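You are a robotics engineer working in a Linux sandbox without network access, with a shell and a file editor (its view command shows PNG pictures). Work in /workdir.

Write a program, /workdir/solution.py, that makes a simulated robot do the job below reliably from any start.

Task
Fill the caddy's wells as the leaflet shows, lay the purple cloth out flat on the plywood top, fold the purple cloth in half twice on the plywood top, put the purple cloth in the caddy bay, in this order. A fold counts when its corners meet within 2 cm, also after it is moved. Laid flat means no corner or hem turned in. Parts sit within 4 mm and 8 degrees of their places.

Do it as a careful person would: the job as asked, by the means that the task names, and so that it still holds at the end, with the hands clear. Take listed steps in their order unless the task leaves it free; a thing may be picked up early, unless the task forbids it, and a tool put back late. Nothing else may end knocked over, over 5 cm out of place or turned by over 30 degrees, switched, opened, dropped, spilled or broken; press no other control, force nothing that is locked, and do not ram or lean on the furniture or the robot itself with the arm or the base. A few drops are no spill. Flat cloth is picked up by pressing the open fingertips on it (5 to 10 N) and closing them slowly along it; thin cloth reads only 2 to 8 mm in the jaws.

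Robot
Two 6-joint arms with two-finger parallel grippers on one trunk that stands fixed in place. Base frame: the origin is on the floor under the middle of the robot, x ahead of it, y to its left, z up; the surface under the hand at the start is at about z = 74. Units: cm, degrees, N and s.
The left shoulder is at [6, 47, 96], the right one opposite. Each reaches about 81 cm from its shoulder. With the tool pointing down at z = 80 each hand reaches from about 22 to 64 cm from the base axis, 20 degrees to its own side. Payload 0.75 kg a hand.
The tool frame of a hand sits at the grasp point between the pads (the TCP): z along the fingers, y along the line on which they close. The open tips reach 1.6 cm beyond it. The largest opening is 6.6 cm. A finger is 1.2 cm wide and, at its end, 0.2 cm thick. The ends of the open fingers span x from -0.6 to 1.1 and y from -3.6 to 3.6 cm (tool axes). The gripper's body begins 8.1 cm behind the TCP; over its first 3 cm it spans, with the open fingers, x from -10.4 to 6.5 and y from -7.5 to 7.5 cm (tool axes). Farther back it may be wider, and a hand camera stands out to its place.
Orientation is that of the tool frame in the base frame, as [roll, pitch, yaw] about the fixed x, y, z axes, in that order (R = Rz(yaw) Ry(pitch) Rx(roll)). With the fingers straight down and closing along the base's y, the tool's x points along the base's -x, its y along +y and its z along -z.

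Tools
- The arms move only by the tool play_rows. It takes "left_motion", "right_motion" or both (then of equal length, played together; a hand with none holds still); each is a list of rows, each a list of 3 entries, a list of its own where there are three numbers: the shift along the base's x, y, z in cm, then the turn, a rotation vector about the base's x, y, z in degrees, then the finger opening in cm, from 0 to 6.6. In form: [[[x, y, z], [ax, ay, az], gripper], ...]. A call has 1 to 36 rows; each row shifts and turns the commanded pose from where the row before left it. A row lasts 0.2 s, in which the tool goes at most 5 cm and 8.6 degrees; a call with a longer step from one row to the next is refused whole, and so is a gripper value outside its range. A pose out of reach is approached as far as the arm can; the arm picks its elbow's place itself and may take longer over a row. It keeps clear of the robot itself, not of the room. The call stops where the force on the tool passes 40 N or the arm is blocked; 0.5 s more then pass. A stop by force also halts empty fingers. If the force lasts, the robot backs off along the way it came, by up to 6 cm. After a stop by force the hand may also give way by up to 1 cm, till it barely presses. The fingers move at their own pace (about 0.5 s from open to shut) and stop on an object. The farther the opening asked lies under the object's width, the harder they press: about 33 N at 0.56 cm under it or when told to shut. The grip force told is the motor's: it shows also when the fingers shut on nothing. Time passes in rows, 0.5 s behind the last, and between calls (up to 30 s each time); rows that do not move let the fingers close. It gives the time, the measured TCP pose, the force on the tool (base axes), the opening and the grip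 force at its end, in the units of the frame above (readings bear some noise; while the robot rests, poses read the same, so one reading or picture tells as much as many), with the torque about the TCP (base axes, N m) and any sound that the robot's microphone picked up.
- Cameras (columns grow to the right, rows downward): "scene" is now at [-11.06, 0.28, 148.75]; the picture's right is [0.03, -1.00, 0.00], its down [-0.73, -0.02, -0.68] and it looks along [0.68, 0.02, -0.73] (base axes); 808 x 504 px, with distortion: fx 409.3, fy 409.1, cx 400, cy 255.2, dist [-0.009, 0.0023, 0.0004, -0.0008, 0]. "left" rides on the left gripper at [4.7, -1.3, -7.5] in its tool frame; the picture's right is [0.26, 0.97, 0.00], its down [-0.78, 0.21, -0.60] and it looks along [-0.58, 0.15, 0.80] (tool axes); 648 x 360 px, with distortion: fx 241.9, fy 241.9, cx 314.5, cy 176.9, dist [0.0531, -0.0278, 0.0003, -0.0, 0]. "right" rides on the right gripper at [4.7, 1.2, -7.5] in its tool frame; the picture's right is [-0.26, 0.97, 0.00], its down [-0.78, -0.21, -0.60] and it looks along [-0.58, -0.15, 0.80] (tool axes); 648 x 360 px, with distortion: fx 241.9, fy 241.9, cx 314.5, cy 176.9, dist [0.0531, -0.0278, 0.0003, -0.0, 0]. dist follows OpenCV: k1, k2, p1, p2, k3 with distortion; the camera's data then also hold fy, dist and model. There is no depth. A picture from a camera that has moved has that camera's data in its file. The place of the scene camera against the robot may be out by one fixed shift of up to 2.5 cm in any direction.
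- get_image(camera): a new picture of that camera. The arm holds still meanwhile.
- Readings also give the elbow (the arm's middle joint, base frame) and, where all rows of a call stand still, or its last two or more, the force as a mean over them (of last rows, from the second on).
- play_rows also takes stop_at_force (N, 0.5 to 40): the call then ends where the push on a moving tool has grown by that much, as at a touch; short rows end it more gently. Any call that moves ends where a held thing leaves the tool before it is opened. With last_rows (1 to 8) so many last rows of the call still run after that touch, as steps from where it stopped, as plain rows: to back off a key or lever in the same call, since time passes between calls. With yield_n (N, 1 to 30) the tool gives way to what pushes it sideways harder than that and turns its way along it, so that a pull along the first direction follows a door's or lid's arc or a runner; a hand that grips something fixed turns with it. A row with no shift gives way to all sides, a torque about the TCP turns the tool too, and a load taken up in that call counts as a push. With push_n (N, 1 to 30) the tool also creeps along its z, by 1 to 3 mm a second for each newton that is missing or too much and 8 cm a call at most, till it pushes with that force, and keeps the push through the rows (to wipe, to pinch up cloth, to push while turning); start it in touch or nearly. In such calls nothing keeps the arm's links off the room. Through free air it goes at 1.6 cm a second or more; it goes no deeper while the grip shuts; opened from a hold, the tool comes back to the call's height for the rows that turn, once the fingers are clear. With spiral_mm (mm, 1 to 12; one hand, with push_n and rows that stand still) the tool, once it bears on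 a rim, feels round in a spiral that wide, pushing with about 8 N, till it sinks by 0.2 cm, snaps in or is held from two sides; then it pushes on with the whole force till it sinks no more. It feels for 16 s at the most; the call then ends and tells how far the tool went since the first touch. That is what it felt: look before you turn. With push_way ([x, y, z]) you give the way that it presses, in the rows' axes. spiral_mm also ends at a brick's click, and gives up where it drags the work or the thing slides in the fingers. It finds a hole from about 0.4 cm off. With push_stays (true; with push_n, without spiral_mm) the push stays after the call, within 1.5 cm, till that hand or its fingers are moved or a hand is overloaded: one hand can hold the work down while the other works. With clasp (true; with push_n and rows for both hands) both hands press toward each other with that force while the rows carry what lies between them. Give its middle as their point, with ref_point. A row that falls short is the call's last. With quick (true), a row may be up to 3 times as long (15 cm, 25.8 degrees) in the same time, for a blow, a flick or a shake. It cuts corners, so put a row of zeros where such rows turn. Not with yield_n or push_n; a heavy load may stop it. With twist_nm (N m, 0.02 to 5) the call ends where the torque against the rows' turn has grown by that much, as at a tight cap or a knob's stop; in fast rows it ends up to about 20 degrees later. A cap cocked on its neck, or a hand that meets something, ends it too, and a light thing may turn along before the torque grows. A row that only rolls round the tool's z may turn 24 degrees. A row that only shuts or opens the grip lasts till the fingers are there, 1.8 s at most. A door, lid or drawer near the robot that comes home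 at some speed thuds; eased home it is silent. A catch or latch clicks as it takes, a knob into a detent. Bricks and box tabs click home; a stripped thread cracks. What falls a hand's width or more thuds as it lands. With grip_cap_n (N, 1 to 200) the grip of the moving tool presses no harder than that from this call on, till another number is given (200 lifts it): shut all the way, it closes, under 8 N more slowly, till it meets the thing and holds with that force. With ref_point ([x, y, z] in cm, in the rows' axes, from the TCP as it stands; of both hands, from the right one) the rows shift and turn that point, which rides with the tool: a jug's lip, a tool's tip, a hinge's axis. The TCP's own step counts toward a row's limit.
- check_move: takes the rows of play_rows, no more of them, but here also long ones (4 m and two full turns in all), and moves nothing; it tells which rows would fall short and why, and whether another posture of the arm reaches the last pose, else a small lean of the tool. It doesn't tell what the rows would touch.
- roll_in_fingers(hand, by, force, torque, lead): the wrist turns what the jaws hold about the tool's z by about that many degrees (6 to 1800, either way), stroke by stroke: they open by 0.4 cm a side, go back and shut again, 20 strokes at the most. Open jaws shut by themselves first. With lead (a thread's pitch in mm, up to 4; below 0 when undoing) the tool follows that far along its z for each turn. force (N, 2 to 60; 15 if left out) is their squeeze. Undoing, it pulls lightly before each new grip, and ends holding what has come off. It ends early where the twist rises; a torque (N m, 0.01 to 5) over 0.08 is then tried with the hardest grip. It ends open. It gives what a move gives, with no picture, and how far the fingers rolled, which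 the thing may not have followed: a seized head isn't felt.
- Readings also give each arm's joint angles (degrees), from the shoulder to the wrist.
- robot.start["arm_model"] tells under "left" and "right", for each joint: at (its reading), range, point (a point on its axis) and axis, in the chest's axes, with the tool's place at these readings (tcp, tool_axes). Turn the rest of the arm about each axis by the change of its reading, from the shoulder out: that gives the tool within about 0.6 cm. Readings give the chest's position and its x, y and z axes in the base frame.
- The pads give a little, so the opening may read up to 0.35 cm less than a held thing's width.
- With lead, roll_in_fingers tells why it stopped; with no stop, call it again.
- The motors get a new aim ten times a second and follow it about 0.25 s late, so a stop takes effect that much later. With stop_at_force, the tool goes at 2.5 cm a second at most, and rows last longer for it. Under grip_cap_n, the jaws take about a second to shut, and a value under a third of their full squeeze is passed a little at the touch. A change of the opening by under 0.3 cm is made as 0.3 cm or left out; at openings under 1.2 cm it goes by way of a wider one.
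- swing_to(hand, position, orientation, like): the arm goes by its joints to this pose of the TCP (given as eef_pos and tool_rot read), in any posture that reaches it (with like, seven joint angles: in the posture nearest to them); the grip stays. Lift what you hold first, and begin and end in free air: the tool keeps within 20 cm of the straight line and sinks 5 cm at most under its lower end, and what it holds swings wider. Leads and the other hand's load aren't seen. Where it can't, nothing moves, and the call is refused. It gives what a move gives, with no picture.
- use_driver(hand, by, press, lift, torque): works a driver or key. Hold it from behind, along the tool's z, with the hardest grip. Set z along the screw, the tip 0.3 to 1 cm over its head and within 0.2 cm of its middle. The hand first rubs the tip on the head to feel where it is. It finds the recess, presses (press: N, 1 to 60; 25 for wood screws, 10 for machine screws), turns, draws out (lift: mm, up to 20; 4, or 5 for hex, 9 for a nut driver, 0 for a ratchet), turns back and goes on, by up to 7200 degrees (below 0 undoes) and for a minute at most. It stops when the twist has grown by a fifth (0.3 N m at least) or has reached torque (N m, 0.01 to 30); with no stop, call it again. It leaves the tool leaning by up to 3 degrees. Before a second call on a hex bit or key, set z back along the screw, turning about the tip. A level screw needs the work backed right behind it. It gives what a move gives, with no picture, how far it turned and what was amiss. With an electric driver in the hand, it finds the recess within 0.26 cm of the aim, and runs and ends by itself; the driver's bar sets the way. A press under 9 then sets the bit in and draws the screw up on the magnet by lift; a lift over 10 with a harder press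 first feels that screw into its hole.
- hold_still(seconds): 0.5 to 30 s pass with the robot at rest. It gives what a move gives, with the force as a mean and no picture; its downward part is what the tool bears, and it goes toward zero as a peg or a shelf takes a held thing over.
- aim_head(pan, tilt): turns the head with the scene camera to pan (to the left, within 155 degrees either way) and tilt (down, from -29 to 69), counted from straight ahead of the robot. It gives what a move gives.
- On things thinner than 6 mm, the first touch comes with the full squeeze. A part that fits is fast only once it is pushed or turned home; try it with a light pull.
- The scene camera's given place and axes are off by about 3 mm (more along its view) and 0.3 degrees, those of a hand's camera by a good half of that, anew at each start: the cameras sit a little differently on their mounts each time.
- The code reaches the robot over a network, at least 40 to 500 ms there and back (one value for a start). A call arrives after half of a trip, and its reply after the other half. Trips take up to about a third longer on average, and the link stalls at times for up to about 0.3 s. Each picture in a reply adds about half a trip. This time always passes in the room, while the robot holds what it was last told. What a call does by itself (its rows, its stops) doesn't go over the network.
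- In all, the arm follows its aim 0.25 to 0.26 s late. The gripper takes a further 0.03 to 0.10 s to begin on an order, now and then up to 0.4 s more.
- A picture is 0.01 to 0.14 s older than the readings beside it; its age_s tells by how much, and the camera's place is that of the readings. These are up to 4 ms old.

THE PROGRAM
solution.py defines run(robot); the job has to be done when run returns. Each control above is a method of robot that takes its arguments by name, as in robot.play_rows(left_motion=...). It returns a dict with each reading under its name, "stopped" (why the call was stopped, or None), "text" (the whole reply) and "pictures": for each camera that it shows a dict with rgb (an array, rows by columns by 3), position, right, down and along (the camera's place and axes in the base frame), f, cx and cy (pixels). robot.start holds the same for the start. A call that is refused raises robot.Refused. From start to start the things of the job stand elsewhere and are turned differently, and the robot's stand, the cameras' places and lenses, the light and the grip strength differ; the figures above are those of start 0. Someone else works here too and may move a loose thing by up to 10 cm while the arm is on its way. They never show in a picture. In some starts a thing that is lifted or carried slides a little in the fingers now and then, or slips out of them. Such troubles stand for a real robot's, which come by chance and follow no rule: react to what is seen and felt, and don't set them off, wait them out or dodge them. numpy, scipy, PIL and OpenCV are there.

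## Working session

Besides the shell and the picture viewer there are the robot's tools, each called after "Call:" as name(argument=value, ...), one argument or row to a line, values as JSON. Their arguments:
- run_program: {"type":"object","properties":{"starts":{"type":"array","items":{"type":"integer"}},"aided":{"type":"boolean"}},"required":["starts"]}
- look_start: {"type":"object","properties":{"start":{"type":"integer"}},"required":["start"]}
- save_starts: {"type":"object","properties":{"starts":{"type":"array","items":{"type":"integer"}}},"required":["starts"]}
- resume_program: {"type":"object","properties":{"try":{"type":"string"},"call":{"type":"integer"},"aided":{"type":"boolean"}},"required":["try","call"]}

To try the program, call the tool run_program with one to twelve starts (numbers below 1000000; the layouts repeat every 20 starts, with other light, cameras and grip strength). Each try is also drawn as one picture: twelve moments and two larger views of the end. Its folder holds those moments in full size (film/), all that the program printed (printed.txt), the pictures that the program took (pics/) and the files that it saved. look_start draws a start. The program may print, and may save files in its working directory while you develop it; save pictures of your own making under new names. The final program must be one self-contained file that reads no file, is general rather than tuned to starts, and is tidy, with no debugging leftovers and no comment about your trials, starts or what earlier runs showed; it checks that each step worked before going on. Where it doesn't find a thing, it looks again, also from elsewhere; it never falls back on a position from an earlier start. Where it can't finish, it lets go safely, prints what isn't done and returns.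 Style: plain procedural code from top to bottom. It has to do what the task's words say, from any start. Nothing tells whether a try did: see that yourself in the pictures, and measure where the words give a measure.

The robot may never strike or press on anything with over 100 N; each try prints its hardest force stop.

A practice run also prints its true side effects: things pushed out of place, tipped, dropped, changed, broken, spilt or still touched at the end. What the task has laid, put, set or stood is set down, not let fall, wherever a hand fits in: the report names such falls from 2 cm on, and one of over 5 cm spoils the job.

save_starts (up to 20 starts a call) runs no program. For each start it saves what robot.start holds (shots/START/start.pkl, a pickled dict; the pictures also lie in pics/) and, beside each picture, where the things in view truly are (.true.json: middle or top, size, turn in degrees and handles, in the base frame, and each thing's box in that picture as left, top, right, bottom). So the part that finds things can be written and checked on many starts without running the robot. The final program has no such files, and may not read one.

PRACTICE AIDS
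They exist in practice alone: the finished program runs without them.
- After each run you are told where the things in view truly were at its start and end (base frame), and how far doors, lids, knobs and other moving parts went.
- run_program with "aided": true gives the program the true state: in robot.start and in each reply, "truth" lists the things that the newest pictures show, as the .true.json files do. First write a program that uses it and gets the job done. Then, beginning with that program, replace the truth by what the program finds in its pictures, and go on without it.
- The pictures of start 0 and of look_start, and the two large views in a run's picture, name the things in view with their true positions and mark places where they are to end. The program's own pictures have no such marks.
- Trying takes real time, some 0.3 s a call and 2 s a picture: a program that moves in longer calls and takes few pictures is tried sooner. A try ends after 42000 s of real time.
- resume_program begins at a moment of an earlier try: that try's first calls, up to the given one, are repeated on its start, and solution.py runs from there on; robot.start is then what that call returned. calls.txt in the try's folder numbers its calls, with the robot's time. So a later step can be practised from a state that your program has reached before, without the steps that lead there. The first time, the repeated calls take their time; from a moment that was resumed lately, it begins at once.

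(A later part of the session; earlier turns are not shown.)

```bash
cd /workdir && ls && cat src/ORDER && wc -l src/*.py
```

```text
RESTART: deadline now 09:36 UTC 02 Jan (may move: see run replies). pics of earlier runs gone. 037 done
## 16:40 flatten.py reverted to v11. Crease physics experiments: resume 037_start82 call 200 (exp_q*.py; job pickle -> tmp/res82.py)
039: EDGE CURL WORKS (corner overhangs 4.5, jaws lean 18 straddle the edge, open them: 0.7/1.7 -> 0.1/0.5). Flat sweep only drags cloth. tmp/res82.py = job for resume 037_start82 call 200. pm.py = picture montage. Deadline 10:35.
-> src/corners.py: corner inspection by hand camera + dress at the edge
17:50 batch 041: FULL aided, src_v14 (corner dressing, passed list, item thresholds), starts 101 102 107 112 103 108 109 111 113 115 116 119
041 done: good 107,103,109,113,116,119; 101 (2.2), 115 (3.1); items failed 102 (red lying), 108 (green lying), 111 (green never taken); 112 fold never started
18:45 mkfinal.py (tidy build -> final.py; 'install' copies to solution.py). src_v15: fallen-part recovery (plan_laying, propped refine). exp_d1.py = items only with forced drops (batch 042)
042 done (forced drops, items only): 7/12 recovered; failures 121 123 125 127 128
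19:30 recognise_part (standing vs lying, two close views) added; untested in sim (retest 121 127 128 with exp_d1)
__pycache__
capt.py
cv.py
dev0.py
devlib.py
exp_c1.py
exp_c2.py
exp_c3.py
exp_c4.py
exp_c5.py
exp_cal.py
exp_common.py
exp_common2.py
exp_common3.py
exp_common4.py
exp_common5.py
exp_d1.py
exp_f1.py
exp_f2.py
exp_f3.py
exp_f4.py
exp_f5.py
exp_f6.py
exp_f7.py
exp_f8.py
exp_fine.py
exp_g1.py
exp_g2.py
exp_i1.py
exp_k1.py
exp_k2.py
exp_k3.py
exp_k4.py
exp_k5.py
exp_k6.py
exp_k7.py
exp_k8.py
exp_m1.py
exp_p1.py
exp_q0.py
exp_q1.py
exp_q2.py
exp_q3.py
exp_r1.py
exp_scoop.py
exp_u1.py
exp_u2.py
exp_u3.py
exp_u4.py
exp_v1.py
exp_v2.py
exp_v3.py
exp_v4.py
exp_v5.py
exp_w0.py
exp_w1.py
exp_x1.py
fake.py
fake2.py
fake3.py
fake4.py
fake5.py
final.py
fv.py
jobat.py
jobs.py
kv.py
lib0.py
mk.sh
mkfinal.py
mkres.py
mont.py
pics
pm.py
pp.py
pv.py
replay.py
runlib.py
runs
rv.py
sc.py
shots
sm.py
solution.py
src
start0
t1.py
t10.py
t100.py
t101.py
t102.py
t103.py
t104.py
t105.py
t106.py
t107.py
t108.py
t109.py
t11.py
t12.py
t13.py
t14.py
t15.py
t16.py
t17.py
t18.py
t19.py
t2.py
t20.py
t21.py
t22.py
t23.py
t24.py
t25.py
t26.py
t27.py
t28.py
t29.py
t3.py
t30.py
t31.py
t32.py
t33.py
t34.py
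t35.py
t36.py
t37.py
t38.py
t39.py
t4.py
t40.py
t41.py
t42.py
t43.py
t44.py
t45.py
t46.py
t47.py
t48.py
t49.py
t5.py
t50.py
t51.py
t52.py
t53.py
t54.py
t55.py
t56.py
t57.py
t58.py
t6.py
t60.py
t61.py
t62.py
t63.py
t64.py
t7.py
t70.py
t71.py
t72.py
t73.py
t74.py
t75.py
t76.py
t8.py
t80.py
t81.py
t82.py
t83.py
t84.py
t85.py
t86.py
t87.py
t88.py
t89.py
t9.py
t90.py
t91.py
t92.py
t93.py
t94.py
t95.py
t96.py
t97.py
t98.py
t99.py
tcal.py
tmp
tv.py
txt.py
base camera colours caddy items room partsee motion calib grasp fill clothsee touch flatten fold packet main
   190 src/base.py
   159 src/caddy.py
    76 src/calib.py
   139 src/camera.py
   148 src/clothsee.py
    47 src/colours.py
   146 src/dev.py
   377 src/fill.py
   428 src/flatten.py
    89 src/fold.py
   140 src/grasp.py
   127 src/items.py
    73 src/main.py
   283 src/motion.py
   242 src/packet.py
   216 src/partsee.py
   151 src/room.py
   160 src/touch.py
  3191 total
```

```bash
cd /workdir && cat src/flatten.py
```

```text
# ------------------------------------------------- laying the cloth out flat

# Drawn along the top, the cloth rolls off the flaps that lie under its trailing side by this share of the way.
UNROLLING = 0.38
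HOLD_INSET, ROOM_SIZE = 2.5, (100, 130)
ROOM_CORNER = np.array([0.0, -30.0])
CORNER_REACH, BLUNTEST, CURL_OPENING, FARTHEST_PUSH = 20.9, 0.9, 3.0, 61.5
# A corner that curls under hooks in when it lands first in a fold, as the near ones do: the harm at each corner's place.
CURL_HARM, SHARP_CORNER, RIPPLED_HEM = (0.4, 1, 1, 0), 104, 28.85


def as_complex(points):
    return np.asarray(points, float) @ [1, 1j]


def room_maps(job, keep_in_view=True):
    """Over a grid of the top: by how much each place is out of bounds for the cloth, and for the fingers that draw it."""
    points = lattice(range(ROOM_SIZE[0]), range(ROOM_SIZE[1]), [0]) + at_height(ROOM_CORNER, job["table"])
    hidden = 0 if keep_in_view else job["top"][:, 0].min() + 2.5 - near_edge(job)
    edge, leaflet = inside_top(job, points + [hidden, 0, 0]), leaflet_distance(job, points)
    caddy = caddy_local(job, points)[:, 1] - CADDY_HALF[1]
    reach = np.linalg.norm((points - SHOULDER["left"])[:, :2], axis=1)
    parts = box_distance(caddy_local(job, points)[:, :2], (BAY_END, -CADDY_HALF[1]), CADDY_HALF)
    for_cloth = np.max([0.5 - edge, 1.5 - caddy, 2.5 - leaflet], 0)
    for_fingers = np.max([4.5 - edge, 4 - caddy, 7 - parts, 7 - leaflet, reach - 65, 25 - reach, NEAREST_X - points[:, 0]], 0)
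    return [np.maximum(excess, 0).reshape(ROOM_SIZE) for excess in (for_cloth, for_fingers)]


def excess_at(room, places):
    x, y = places.real - ROOM_CORNER[0] + 0.5, places.imag - ROOM_CORNER[1] + 0.5
    return room[np.clip(x.astype(int), 0, ROOM_SIZE[0] - 1), np.clip(y.astype(int), 0, ROOM_SIZE[1] - 1)]


def holds_on(outline):
    """Places near the cloth's rim for a finger, and for every fifth degree sixteen of them that would push little cloth ahead."""
    places = outline - HOLD_INSET * normals_of(outline, 8)
    places = np.vstack([places[::3]] + [tip["xy"] + direction(tip["inward"]) * HOLD_INSET / math.sin(math.radians(max(tip["angle"], 50) / 2))
                                        for tip in tips_of(outline) for _ in range(3)])
    places = places[depths_in(outline, places) > HOLD_INSET - 0.5]
    ways = np.array([direction(way) for way in range(0, 360, 5)])
    ahead = depths_in(outline[::4], (places[:, None] + 7.5 * ways).reshape(-1, 2)).reshape(-1, len(ways))
    pushed = ndimage.maximum_filter1d(ahead, 17, mode="wrap")
    table = []
    for way, excess in zip(ways, pushed.T):
        fit = np.flatnonzero(excess <= max(0, excess.min()))
        fit = fit[np.argsort(places[fit] @ turned(way, 90))]
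        table.append(fit[np.linspace(0, len(fit) - 1, 16).round().astype(int)])
    return places, np.array(table)


def cloth_model(job, outline, was_flat, within=1.2):
    """The cloth as the planner sees it: rim points with their normals and what they lack, and holds, all from its middle.

    The robot's platform hides the near strip of the top; a cloth that was flat is taken to be so there."""
    seen = (outline[:, 0] > PLATFORM[1][0] + 6) | (inside_top(job, outline) > 1.2)
    squares = squares_for(outline, seen)
    lacks = np.array([ndimage.uniform_filter1d(lacks_of(outline, *square), 3, mode="wrap") for square in squares])
    lack = np.where(lacks.max(0) > np.where(seen, within, 12 if was_flat else 2), lacks.max(0), 0)
    if not lack.any():
        corners = box_corners(*squares[0], (CLOTH_SIDE, CLOTH_SIDE))
        outline = np.linspace(corners, np.roll(corners, -1, 0), 120, endpoint=False, axis=1).reshape(-1, 2)
        lack, lacks = np.zeros(len(outline)), np.zeros((1, len(outline)))
    middle = middle_of(outline)
    rank = 10 * lack + np.linalg.norm(outline - middle, axis=1)
    picks = [group[np.argmax(rank[group])] for group in np.array_split(np.arange(len(outline)), 30)]
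    places, table = holds_on(outline)
    rim, normal, holds = as_complex(outline[picks] - middle), as_complex(normals_of(outline)[picks]), as_complex(places - middle)
    under = (rim - holds[:, None]) / normal
    over_flap = np.abs(under - np.clip(under.real, 0, lacks[0, picks])) < 1.8
    pinned = (over_flap & (lacks[0, picks] > 2)) @ ((normal[:, None] / normal).real > 0.7)
    return {"middle": as_complex(middle), "square": squares[0], "lacks": lack, "rim": rim, "normal": normal, "lack": lack[picks],
            "holds": holds, "table": table, "beside": np.argmin(np.abs(under), 1), "unrolling": UNROLLING * np.where(pinned, 0.3, 1),
            "spread": 11.5 * (area_of(outline) / CLOTH_SIDE ** 2) ** 0.25}


def tried_slides(cloth, rooms, goal, period, plans):
    """The cost of each plan of three slides (heading against the cloth, choice of hold, length), and each slide's ends and spin."""
    count = len(plans)
    middle, spin = np.full(count, cloth["middle"]), np.ones(count, complex)
    opened, cost, ends = np.zeros((count, len(cloth["rim"]))), np.zeros(count), []
    wanted = np.where(cloth["lack"] > 0, 1.2 * cloth["lack"] + 1.2, 0)
    for weight, (way, choice, length) in zip((1, 1, 2), plans.transpose(1, 2, 0)):
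        index = cloth["table"][np.round(way / 5).astype(int) % 72, np.clip(choice * 16, 0, 15).astype(int)]
        length = np.where(length > 2, length, 0)
        rim = cloth["rim"] + cloth["normal"] * np.minimum(opened, cloth["lack"])
        hold = cloth["holds"][index] + (rim - cloth["rim"])[np.arange(count), cloth["beside"][index]]
        pull, start = spin * np.exp(1j * np.radians(way)), middle + spin * hold
        off, first, travel = np.angle(spin * hold / pull), spin, 0
        for share in (1 / 3, 2 / 3, 1):
            before, facing = middle[:, None] + spin[:, None] * rim, spin[:, None] * cloth["normal"]
            swung = 2 * np.arctan(np.tan(off / 2) * np.exp(-share * length * np.abs(hold) / (np.abs(hold) ** 2 + cloth["spread"] ** 2)))
            finger, spin = start + pull * length * share, first * np.exp(1j * (swung - off))
            middle = finger - spin * hold
            after = middle[:, None] + spin[:, None] * rim
            travel = travel - ((after - before) * facing.conj()).real
            outside = excess_at(rooms[0], after).max(1)
            cost += 0.15 * outside + 0.15 * outside ** 2 + 10 * (length > 0) * excess_at(rooms[1], finger)
        opened += cloth["unrolling"][index] * np.maximum(travel - 3, 0)
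        left = np.sqrt(np.maximum(wanted - opened, 0)).sum(1)
        astray = (np.abs(middle + spin * (as_complex(cloth["square"][0]) - cloth["middle"]) - as_complex(goal[0]))
                  + 0.3 * np.abs(wrap(cloth["square"][1] + np.degrees(np.angle(spin)) - goal[1], period)))
        stretched = np.maximum(np.abs(finger - as_complex(SHOULDER["left"][:2])) - FARTHEST_PUSH, 0)
        cost += (length > 0) * (0.5 + 0.02 * length + 10 * excess_at(rooms[1], start) + 10 * stretched)
        cost += weight * (left + 0.02 * astray) if wanted.any() else astray * (0.1 if weight == 1 else 1.0)
        ends.append(np.c_[start, finger, spin])
    return cost + 1000 * (plans[:, 0, 2] <= 2), ends


def best_slide(job, cloth, goal, period=90):
    """Start, end and spin of the first slide of the best plan, which is bred from random ones."""
    rooms, chance = room_maps(job, cloth["lacks"].any()), np.random.default_rng(int(10 * job["time"]))
    plans = chance.random((15000, 3, 3)) * [360, 1, 40] - [0, 0, 4]
    plans[::2, 2, 2] = plans[::4, 1, 2] = 0
    for width in (1.0, 1.0, 0.7, 0.7, 0.5, 0.3, 0.2, 0.1):
        parents = plans[np.argsort(tried_slides(cloth, rooms, goal, period, plans)[0])[:int(30 + 400 * width)]]
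        plans = parents[chance.integers(len(parents), size=5000)]
        plans += chance.normal(size=plans.shape) * [20, 0.25, 5] * width * (chance.random((5000, 3, 1)) < 0.7)
        fresh = chance.random((5000, 3)) < 0.15 * width
        plans[fresh] = chance.random((fresh.sum(), 3)) * [360, 1, 40] - [0, 0, 4]
        plans = np.vstack([parents, plans])
    cost, ends = tried_slides(cloth, rooms, goal, period, plans)
    job["plan"] = [e[np.argmin(cost)] for e in ends]  # DEV
    note("plan", cost.min(), [e.round(0).tolist() for e in job["plan"]])
    start, end, spin = ends[0][np.argmin(cost)]
    return np.array([start.real, start.imag]), np.array([end.real, end.imag]), np.angle(spin, deg=True)


def closer_tip(job, tip):
    """The tip of the cloth as the left hand's camera sees it; None if there is none near its place."""
    rot = pinch_rot(job, "left", tip["xy"], tip["inward"], range(0, 360, 30))[1]
    outline, seen, _ = close_outline(job, "left", tip["xy"], 21, rot)
    tips = [(np.linalg.norm(near["xy"] - tip["xy"]) + abs(wrap(near["inward"] - tip["inward"])) / 20 + near["angle"] / 50, near)
            for near in (tips_of(outline, 3, 150) if seen.any() else []) if seen[near["index"]]]
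    cost, near = min(tips, key=lambda choice: choice[0], default=(np.inf, None))
    note("closer", cost, near and near["xy"] - tip["xy"])
    return near if cost < 12 else None


def pinch_tip(job, tip):
    """Pinch the cloth just inside a tip, wider and farther in each time. Gives the hand's orientation if it holds, else None."""
    inward = direction(tip["inward"])
    cost, rot = pinch_rot(job, "left", tip["xy"] + 3 * inward, tip["inward"], range(0, 360, 15))
    for opening in (4.6, 5.6, FULL_OPEN) if cost < 90 else ():
        pose = tip_pose(job, tip["xy"] + inward * (opening / 2 + 0.6), 0, rot)
        move(job, "left", [raised(pose, 4), raised(pose, 0.2)], opening, step=3)
        if gather(job, ["left"], 6):
            return rot
        move(job, "left", [raised(pose, 3)])
    move(job, "left", [raised(aimed_pose(job, "left"), 6)], FULL_OPEN)
    return None


def hang_and_lay(job, tip):
    """Lift the cloth by a tip till it hangs free, and draw it out on the top with its flaps underneath. Gives where the tip was left."""
    tip = closer_tip(job, tip)
    rot = None if tip is None else pinch_tip(job, tip)
    if rot is None:
        return None
    azimuth = wrap(180 + heading(-rot[:, 0]) - tip["inward"])
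    way = direction(0 if abs(azimuth) <= 90 else 180)
    laying = tool_rot(wrap(azimuth, 180))
    middle = np.array([np.clip(job["top"][:, 0].min() + 24, 47, 53), job["top"][:, 1].max() - 15])
    path = [reaching_pose(job, "left", fingertips(job, "left")[:2], 16, rot)]
    path += [reaching_pose(job, "left", middle + way * far, height, laying) for far, height in ((-23.5, 39), (-4.5, 21), (14.5, 3), (17.5, 1))]
    note("lay", way, middle, [round(joint_margin(joints_at(job, "left", *p))) for p in path])
    held = carry(job, {"left": path}, step=4.2)
    let_go(job, ["left"], way, 3.5)
    return middle + 17.5 * way if held else None


def best_tip(job, outline, last, aside):
    """The tip to lift the cloth by: sharp, within reach, and far from where it was last held or else from its middle.

    With aside, it is the one farthest from the cloth's longest chord instead."""
    anchor = middle_of(outline) - 3 if last is None else last
    room, tips = room_maps(job)[1], tips_of(outline, bluntest=175)
    first = outline[np.argmax(np.linalg.norm(outline - middle_of(outline), axis=1))]
    across = turned(unit(outline[np.argmax(np.linalg.norm(outline - first, axis=1))] - first), 90)
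    return max(tips, key=lambda tip: (2 * abs((tip["xy"] - first) @ across) if aside else np.linalg.norm(tip["xy"] - anchor))
               - tip["angle"] / 20 - 3 * excess_at(room, as_complex([tip["xy"] + 3 * direction(tip["inward"])]))[0])


def tuck_of(outline, cloth, aim):
    """Of the stretches of the rim that are turned in, the one that faces most nearly toward aim: its heading, middle and width."""
    normals, ways, lacks = as_complex(normals_of(outline)), np.arange(0, 360, 3), cloth["lacks"]
    shares = np.exp(-(wrap(np.angle(normals, deg=True) - ways[:, None]) / 15) ** 2) * lacks ** 2
    weights = shares.sum(1)
    peaks = np.flatnonzero((weights == ndimage.maximum_filter1d(weights, 15, mode="wrap")) & (weights > 0.4 * weights.max()))
    share = shares[peaks[np.argmin(np.abs(wrap(ways[peaks] - aim)))]]
    facing, middle = np.angle(share @ normals, deg=True), middle_of(outline)
    far = np.average(outline - middle, 0, share) @ direction(facing)
    return facing, middle + far * direction(facing), lacks[share > 0.2 * share.max()].max()


def corner_of(_, cloth, aim):
    """Of the corners of the cloth's square, the one that points most nearly toward aim: its heading, place and no width."""
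    middle, yaw = cloth["square"]
    facing = aim + wrap(yaw + 45 - aim, 90)
    return facing, middle + CORNER_REACH * direction(facing), 0.0


def bring_round(job, outline, part_of, aim, goal, facing):
    """Slide the cloth till the part of its rim that now faces toward aim lies near the goal with that facing.

    Gives that part's heading, place and width, and the outline; or None."""
    for _ in range(10):
        cloth = cloth_model(job, outline, False, 0.8)
        if part_of is tuck_of and not cloth["lack"].any():
            break
        aim, place, width = part_of(outline, cloth, aim)
        note("tuck", aim, place, width, "goal", goal)
        if abs(wrap(aim - facing)) < 22 and np.linalg.norm(place - goal) < 6.5:
            return aim, place, width, outline
        start, end, spin = best_slide(job, dict(cloth, lack=0 * cloth["lack"], square=(place, aim)), (goal, facing), 360)
        slide(job, start, end)
        aim, outline = aim + spin, look_at_cloth(job)
        if outline is None:
            break
        _see(job, area_of(outline) / 900, 0, -1)  # DEV
    return None


def bring_to_edge(job, outline, part_of, aim):
    x = max(near_edge(job) + 23, 45)
    return bring_round(job, outline, part_of, aim, np.array([x, left_edge(job, x) - 5]), 90)


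def open_over_edge(job, outline, aim):
    """Push a tucked stretch of the rim over the top's left edge, let it drop open there, and draw the cloth back.

    A wide flap is left alone, for its weight would pull the cloth off the top."""
    brought = bring_to_edge(job, outline, tuck_of, aim)
    if brought is not None and brought[2] < 9.5 and area_of(brought[3]) > 0.8 * CLOTH_SIDE ** 2:
        aim, place, width, outline = brought
        start = place - direction(aim) * (np.clip(width, 2, 7) + 6.1)
        end = np.array([place[0], left_edge(job, place[0]) - 2.3])
        shove(job, start, aim - 90, wrap(90 - aim), end, np.clip(width - 1, 4, 6))
        opposite = end - [0, np.max((start - outline) @ direction(aim)) - 4]
        slide(job, opposite, opposite - [0, 20])


def corner_view(job, corner, azimuths):
    """The handiest pose from which the left hand's camera sees a corner aslant, looking along one of these azimuths; or None."""
    views = []
    for azimuth in azimuths:
        for distance, tilt in ((23, 22), (29, 22), (35, 22), (29, 32)):
            pose = viewing_pose(job, "left", at_height(corner, job["table"]), distance, tool_rot(azimuth, tilt))
            q = joints_at(job, "left", *pose)
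            if joint_margin(q) > 2 and q[2] < 143 and clearance(job, pose[0] + hand_points(FULL_OPEN) @ pose[1].T).min() > 2.5:
                views.append((distance + 0.3 * tilt + 0.05 * np.abs(q - job["left"]["q"]).max(), pose))
    return min(views, key=lambda view: view[0], default=(0, None))[1]


def meeting_of_hems(points, corner, inward):
    """Where the two hems meet, of which these points show the straight parts, and the direction into the cloth there; or None."""
    for width in (2.5, 0.8):
        starts, ways = [], []
        for along in (inward - 45, inward + 45):
            local = turned(points - corner, -along)
            local = local[(np.abs(local[:, 1]) < width) & (local[:, 0] > 4.3) & (local[:, 0] < 13)]
            if len(local) < 10:
                return None
            middle = local.mean(0)
            slope = (local[:, 0] - middle[0]) @ local[:, 1] / (np.sum((local[:, 0] - middle[0]) ** 2) + 10)
            starts.append(corner + turned(middle, along))
            ways.append(turned(unit([1, slope]), along))
        corner = starts[0] + ways[0] * np.linalg.solve(np.c_[ways[0], -ways[1]], starts[1] - starts[0])[0]
        inward = heading(ways[0] + ways[1])
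    return corner, inward


def look_at_corner(job, corner, inward, turns):
    """Look at a corner, turned by one of these angles from its inward direction.

    Gives where its hems meet, the direction inward, how far the tip falls short of there, and the picture; or None."""
    pose = corner_view(job, corner + 2 * direction(inward), inward + np.array(turns))
    if pose is None:
        return None
    cross_to(job, "left", pose, FULL_OPEN, rest=2)
    resync(job, ["left"])
    outline, seen, cam = outline_in_hand(job, "left")
    met = meeting_of_hems(outline[seen], corner, inward)
    if met is None:
        return None
    gaps = np.linalg.norm(outline - met[0], axis=1)
    note("corner", met[0], met[1], "short", gaps.min(), "view", wrap(heading(-pose[1][:, 0]) - inward), seen[np.argmin(gaps)]); _corner_truth(job, met[0])
    return (*met, gaps.min(), cam) if seen[np.argmin(gaps)] else None


def corner_faults(job, square, passed, bluntest):
    """Look at the corners from outside or from the side, where a raised tip falls short like one that is turned in.

    Gives the heading of the first such corner, or None; and the headings of those that have passed, now or before."""
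    middle, yaw = square
    facings = sorted(yaw + 45 + 90 * np.arange(4), key=lambda facing: abs(wrap(facing - 90)))
    passed = [facing for facing in facings if any(abs(wrap(facing - old)) < 45 for old in passed)]
    for facing in facings:
        corner = middle + CORNER_REACH * direction(facing)
        on_top = min(corner[0] - near_edge(job), inside_top(job, corner)) > -2
        sight = look_at_corner(job, corner, facing + 180, range(-90, 91, 15)) if on_top and facing not in passed else None
        if sight and sight[2] > bluntest:
            return facing, passed
        passed += [facing] * bool(sight)
    return None, passed


def curl_down(job, x, edge):
    """Draw the corner that hangs over the top's edge back with one fingertip, while the other bends it down along the top's side."""
    rot = rot_x(-18) @ tool_rot(0)
    poses = [(np.array([x, edge + out, job["table"] + high]) - rot @ (TIP + [0, CURL_OPENING / 2, 0]), rot)
             for out, high in ((-2.5, 6), (-2, 1), (1, 0.3), (1, -0.7))]
    cross_to(job, "left", poses[0], CURL_OPENING, rest=2)
    resync(job, ["left"])
    move(job, "left", poses[1:2], step=2)
    arrive(job, {"left": poses[2]}, 0.25, 2, step=1)
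    move(job, "left", poses[3:], step=0.5)
    stroke(job, ["left"], 6, CURL_OPENING, [0, -1.0, 0])
    _curling(job, edge)  # DEV
    stroke(job, ["left"], 6, FULL_OPEN, rot[:, 1] * (CURL_OPENING - FULL_OPEN) / 2 - [0, 0.7, 0])
    _curling(job, edge)  # DEV
    pose = aimed_pose(job, "left")
    move(job, "left", [(pose[0] + [0, 1, 2], rot), raised(pose, 8)], rest=2)
    resync(job, ["left"])


def dress_corner(job, outline, aim):
    """Open out the corner that points toward aim by bending it down at the top's left edge. Gives whether it got there."""
    brought = bring_to_edge(job, outline, corner_of, aim)
    sight = brought and look_at_corner(job, brought[1], brought[0] + 180, (180, 165, 195))
    if sight:
        corner, inward, _, cam = sight
        edge = edge_in_hand(job, cam, corner[0], 3)
        shove(job, corner + 9.3 * direction(inward), wrap(inward + 90), wrap(-90 - inward), np.array([corner[0], edge - 2.3]), 2.3)
        curl_down(job, corner[0], edge)
        outline = look_at_cloth(job)
    if sight and outline is not None:
        opposite = outline[np.argmin(outline[:, 1])]
        start = opposite + 4 * unit(middle_of(outline) - opposite)
        slide(job, start, start - [0, 12])
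    return brought is not None


def only_corners_lack(outline, cloth):
    corners = box_corners(*cloth["square"], (CLOTH_SIDE, CLOTH_SIDE))
    lacking = outline[cloth["lacks"] > 0] if cloth["lacks"].any() else corners
    return cloth["lacks"].max() < 3.5 and np.linalg.norm(lacking[:, None] - corners, axis=2).min(1).max() < 8


def hem_survey(job, middle, yaw):
    """How round the corners look from inside, anticlockwise from the far left one, and the length of the shorter side hem."""
    roundness, lengths = [], []
    for side in (1, -1):
        outline, seen, _ = close_outline(job, "left", middle + direction(yaw + 90) * side * 14.5, 28, tool_rot(yaw + 90 * side))
        points = turned(outline[seen] - middle, -yaw)
        lengths += [np.ptp([edge_along(points, 0, end * (HALF - 0.3), side * 12, 16) for end in (-1, 1)])]
        tips = [tip for tip in (tips_of(outline, 1.5, 150) if seen.any() else []) if seen[tip["index"]]]
        for end in (side, -side):
            corner = middle + turned([end * HALF, side * HALF], yaw)
            roundness += [min((tip["angle"] for tip in tips if np.linalg.norm(tip["xy"] - corner) < 3.5), default=0)]
    note("SURVEY", np.array(roundness), np.array(lengths)); _gaps(job, "survey")
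    return np.maximum(np.array(roundness) - SHARP_CORNER, 0), np.nan_to_num(lengths, nan=CLOTH_SIDE).min()


def ready_to_fold(job, outline, square, goal):
    """Whether the flat cloth will fold well as it lies. If not, turn its curled corners to the far side, or draw out its ripples."""
    middle, yaw = square
    roundness, length = hem_survey(job, middle, yaw)
    harms = [np.roll(roundness, quarters) @ CURL_HARM for quarters in range(4)]
    if harms[0] > min(harms) + 5:
        bring_round(job, outline, corner_of, yaw - 45 - 90 * np.argmin(harms), goal[0] + CORNER_REACH * direction(-45), -45)
    elif length < RIPPLED_HEM:
        start = middle + direction(yaw) * (HALF - HOLD_INSET)
        slide(job, start, start + direction(yaw) * 5)
    else:
        return True
    return False


def lay_flat(job, goal):
    """Open the cloth out and bring it to where it can be folded. Gives its middle and yaw there, or None."""
    least, idle, lays, last, lack, cures, dressings, passed, leeway, surveys = np.inf, 0, 0, None, np.inf, 0, 0, [], 9, 0
    for _ in range(70):
        if job["time"] > DEV_LIMIT: return None  # DEV
        outline = look_at_cloth(job)
        if outline is None:
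            return None
        share = area_of(outline) / CLOTH_SIDE ** 2
        span = 2 * cv2.minEnclosingCircle(outline.astype(np.float32))[1]
        _see(job, share, span, idle)  # DEV
        stuck = idle >= (2 if share < 0.55 else 3 if share < 0.76 else 7)
        if stuck or share < 0.28 or (0 <= lays < 3 and share < 0.55 and span < 37):
            last = hang_and_lay(job, best_tip(job, outline, last, stuck and share < 0.6))
            least, idle, lays, lack, cures, passed = np.inf, 0, max(lays, 0) + 1, np.inf, 0, []
            continue
        cloth = cloth_model(job, outline, lack == 0, 1.6 if lack == 0 else min(1.1 + 0.12 * cures, 1.35))
        if lack == 0 and cloth["lack"].any():
            passed = []
        if dressings < 6 and only_corners_lack(outline, cloth):
            facing, passed = corner_faults(job, cloth["square"], passed, BLUNTEST + 0.1 * dressings)
            note("FAULT", facing, passed)
            if facing is not None:
                passed = [old + 90 - facing for old in passed] * dress_corner(job, outline, facing)
                least, idle, lack, dressings = np.inf, 0, np.inf, dressings + 1
                continue
            if len(passed) == 4:
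                cloth = cloth_model(job, outline, True, 1.8)
        lack = np.sqrt(cloth["lack"]).sum()
        note("lack", lack, cloth["lack"].max(), cloth["square"])
        if lack == 0:
            note("place", cloth["square"][0] - goal[0], cloth["square"][1], place_cost(job, *cloth["square"]), goal[2], leeway)
            if place_cost(job, *cloth["square"]) < goal[2] + leeway:
                if surveys == 3 or ready_to_fold(job, outline, cloth["square"], goal):
                    return cloth["square"]
                surveys += 1
                continue
            leeway = min(leeway + 2, 25)
        idle = 0 if lack < (0.88 if share > 0.6 else 0.94) * least or lack == 0 else idle + 1
        least, lays, last = min(least, lack), -1, None
        if idle >= (1 if cures else 2) and share > 0.76 and cloth["lack"].max() < (10.5 if share > 0.82 else 6.5):
            open_over_edge(job, outline, -90 if cures else 90)
            cures, passed = cures + 1, []
        else:
            start, end, spin = best_slide(job, cloth, goal)
            slide(job, start, end)
            passed = [old + spin for old in passed if lack == 0]
    return None
```

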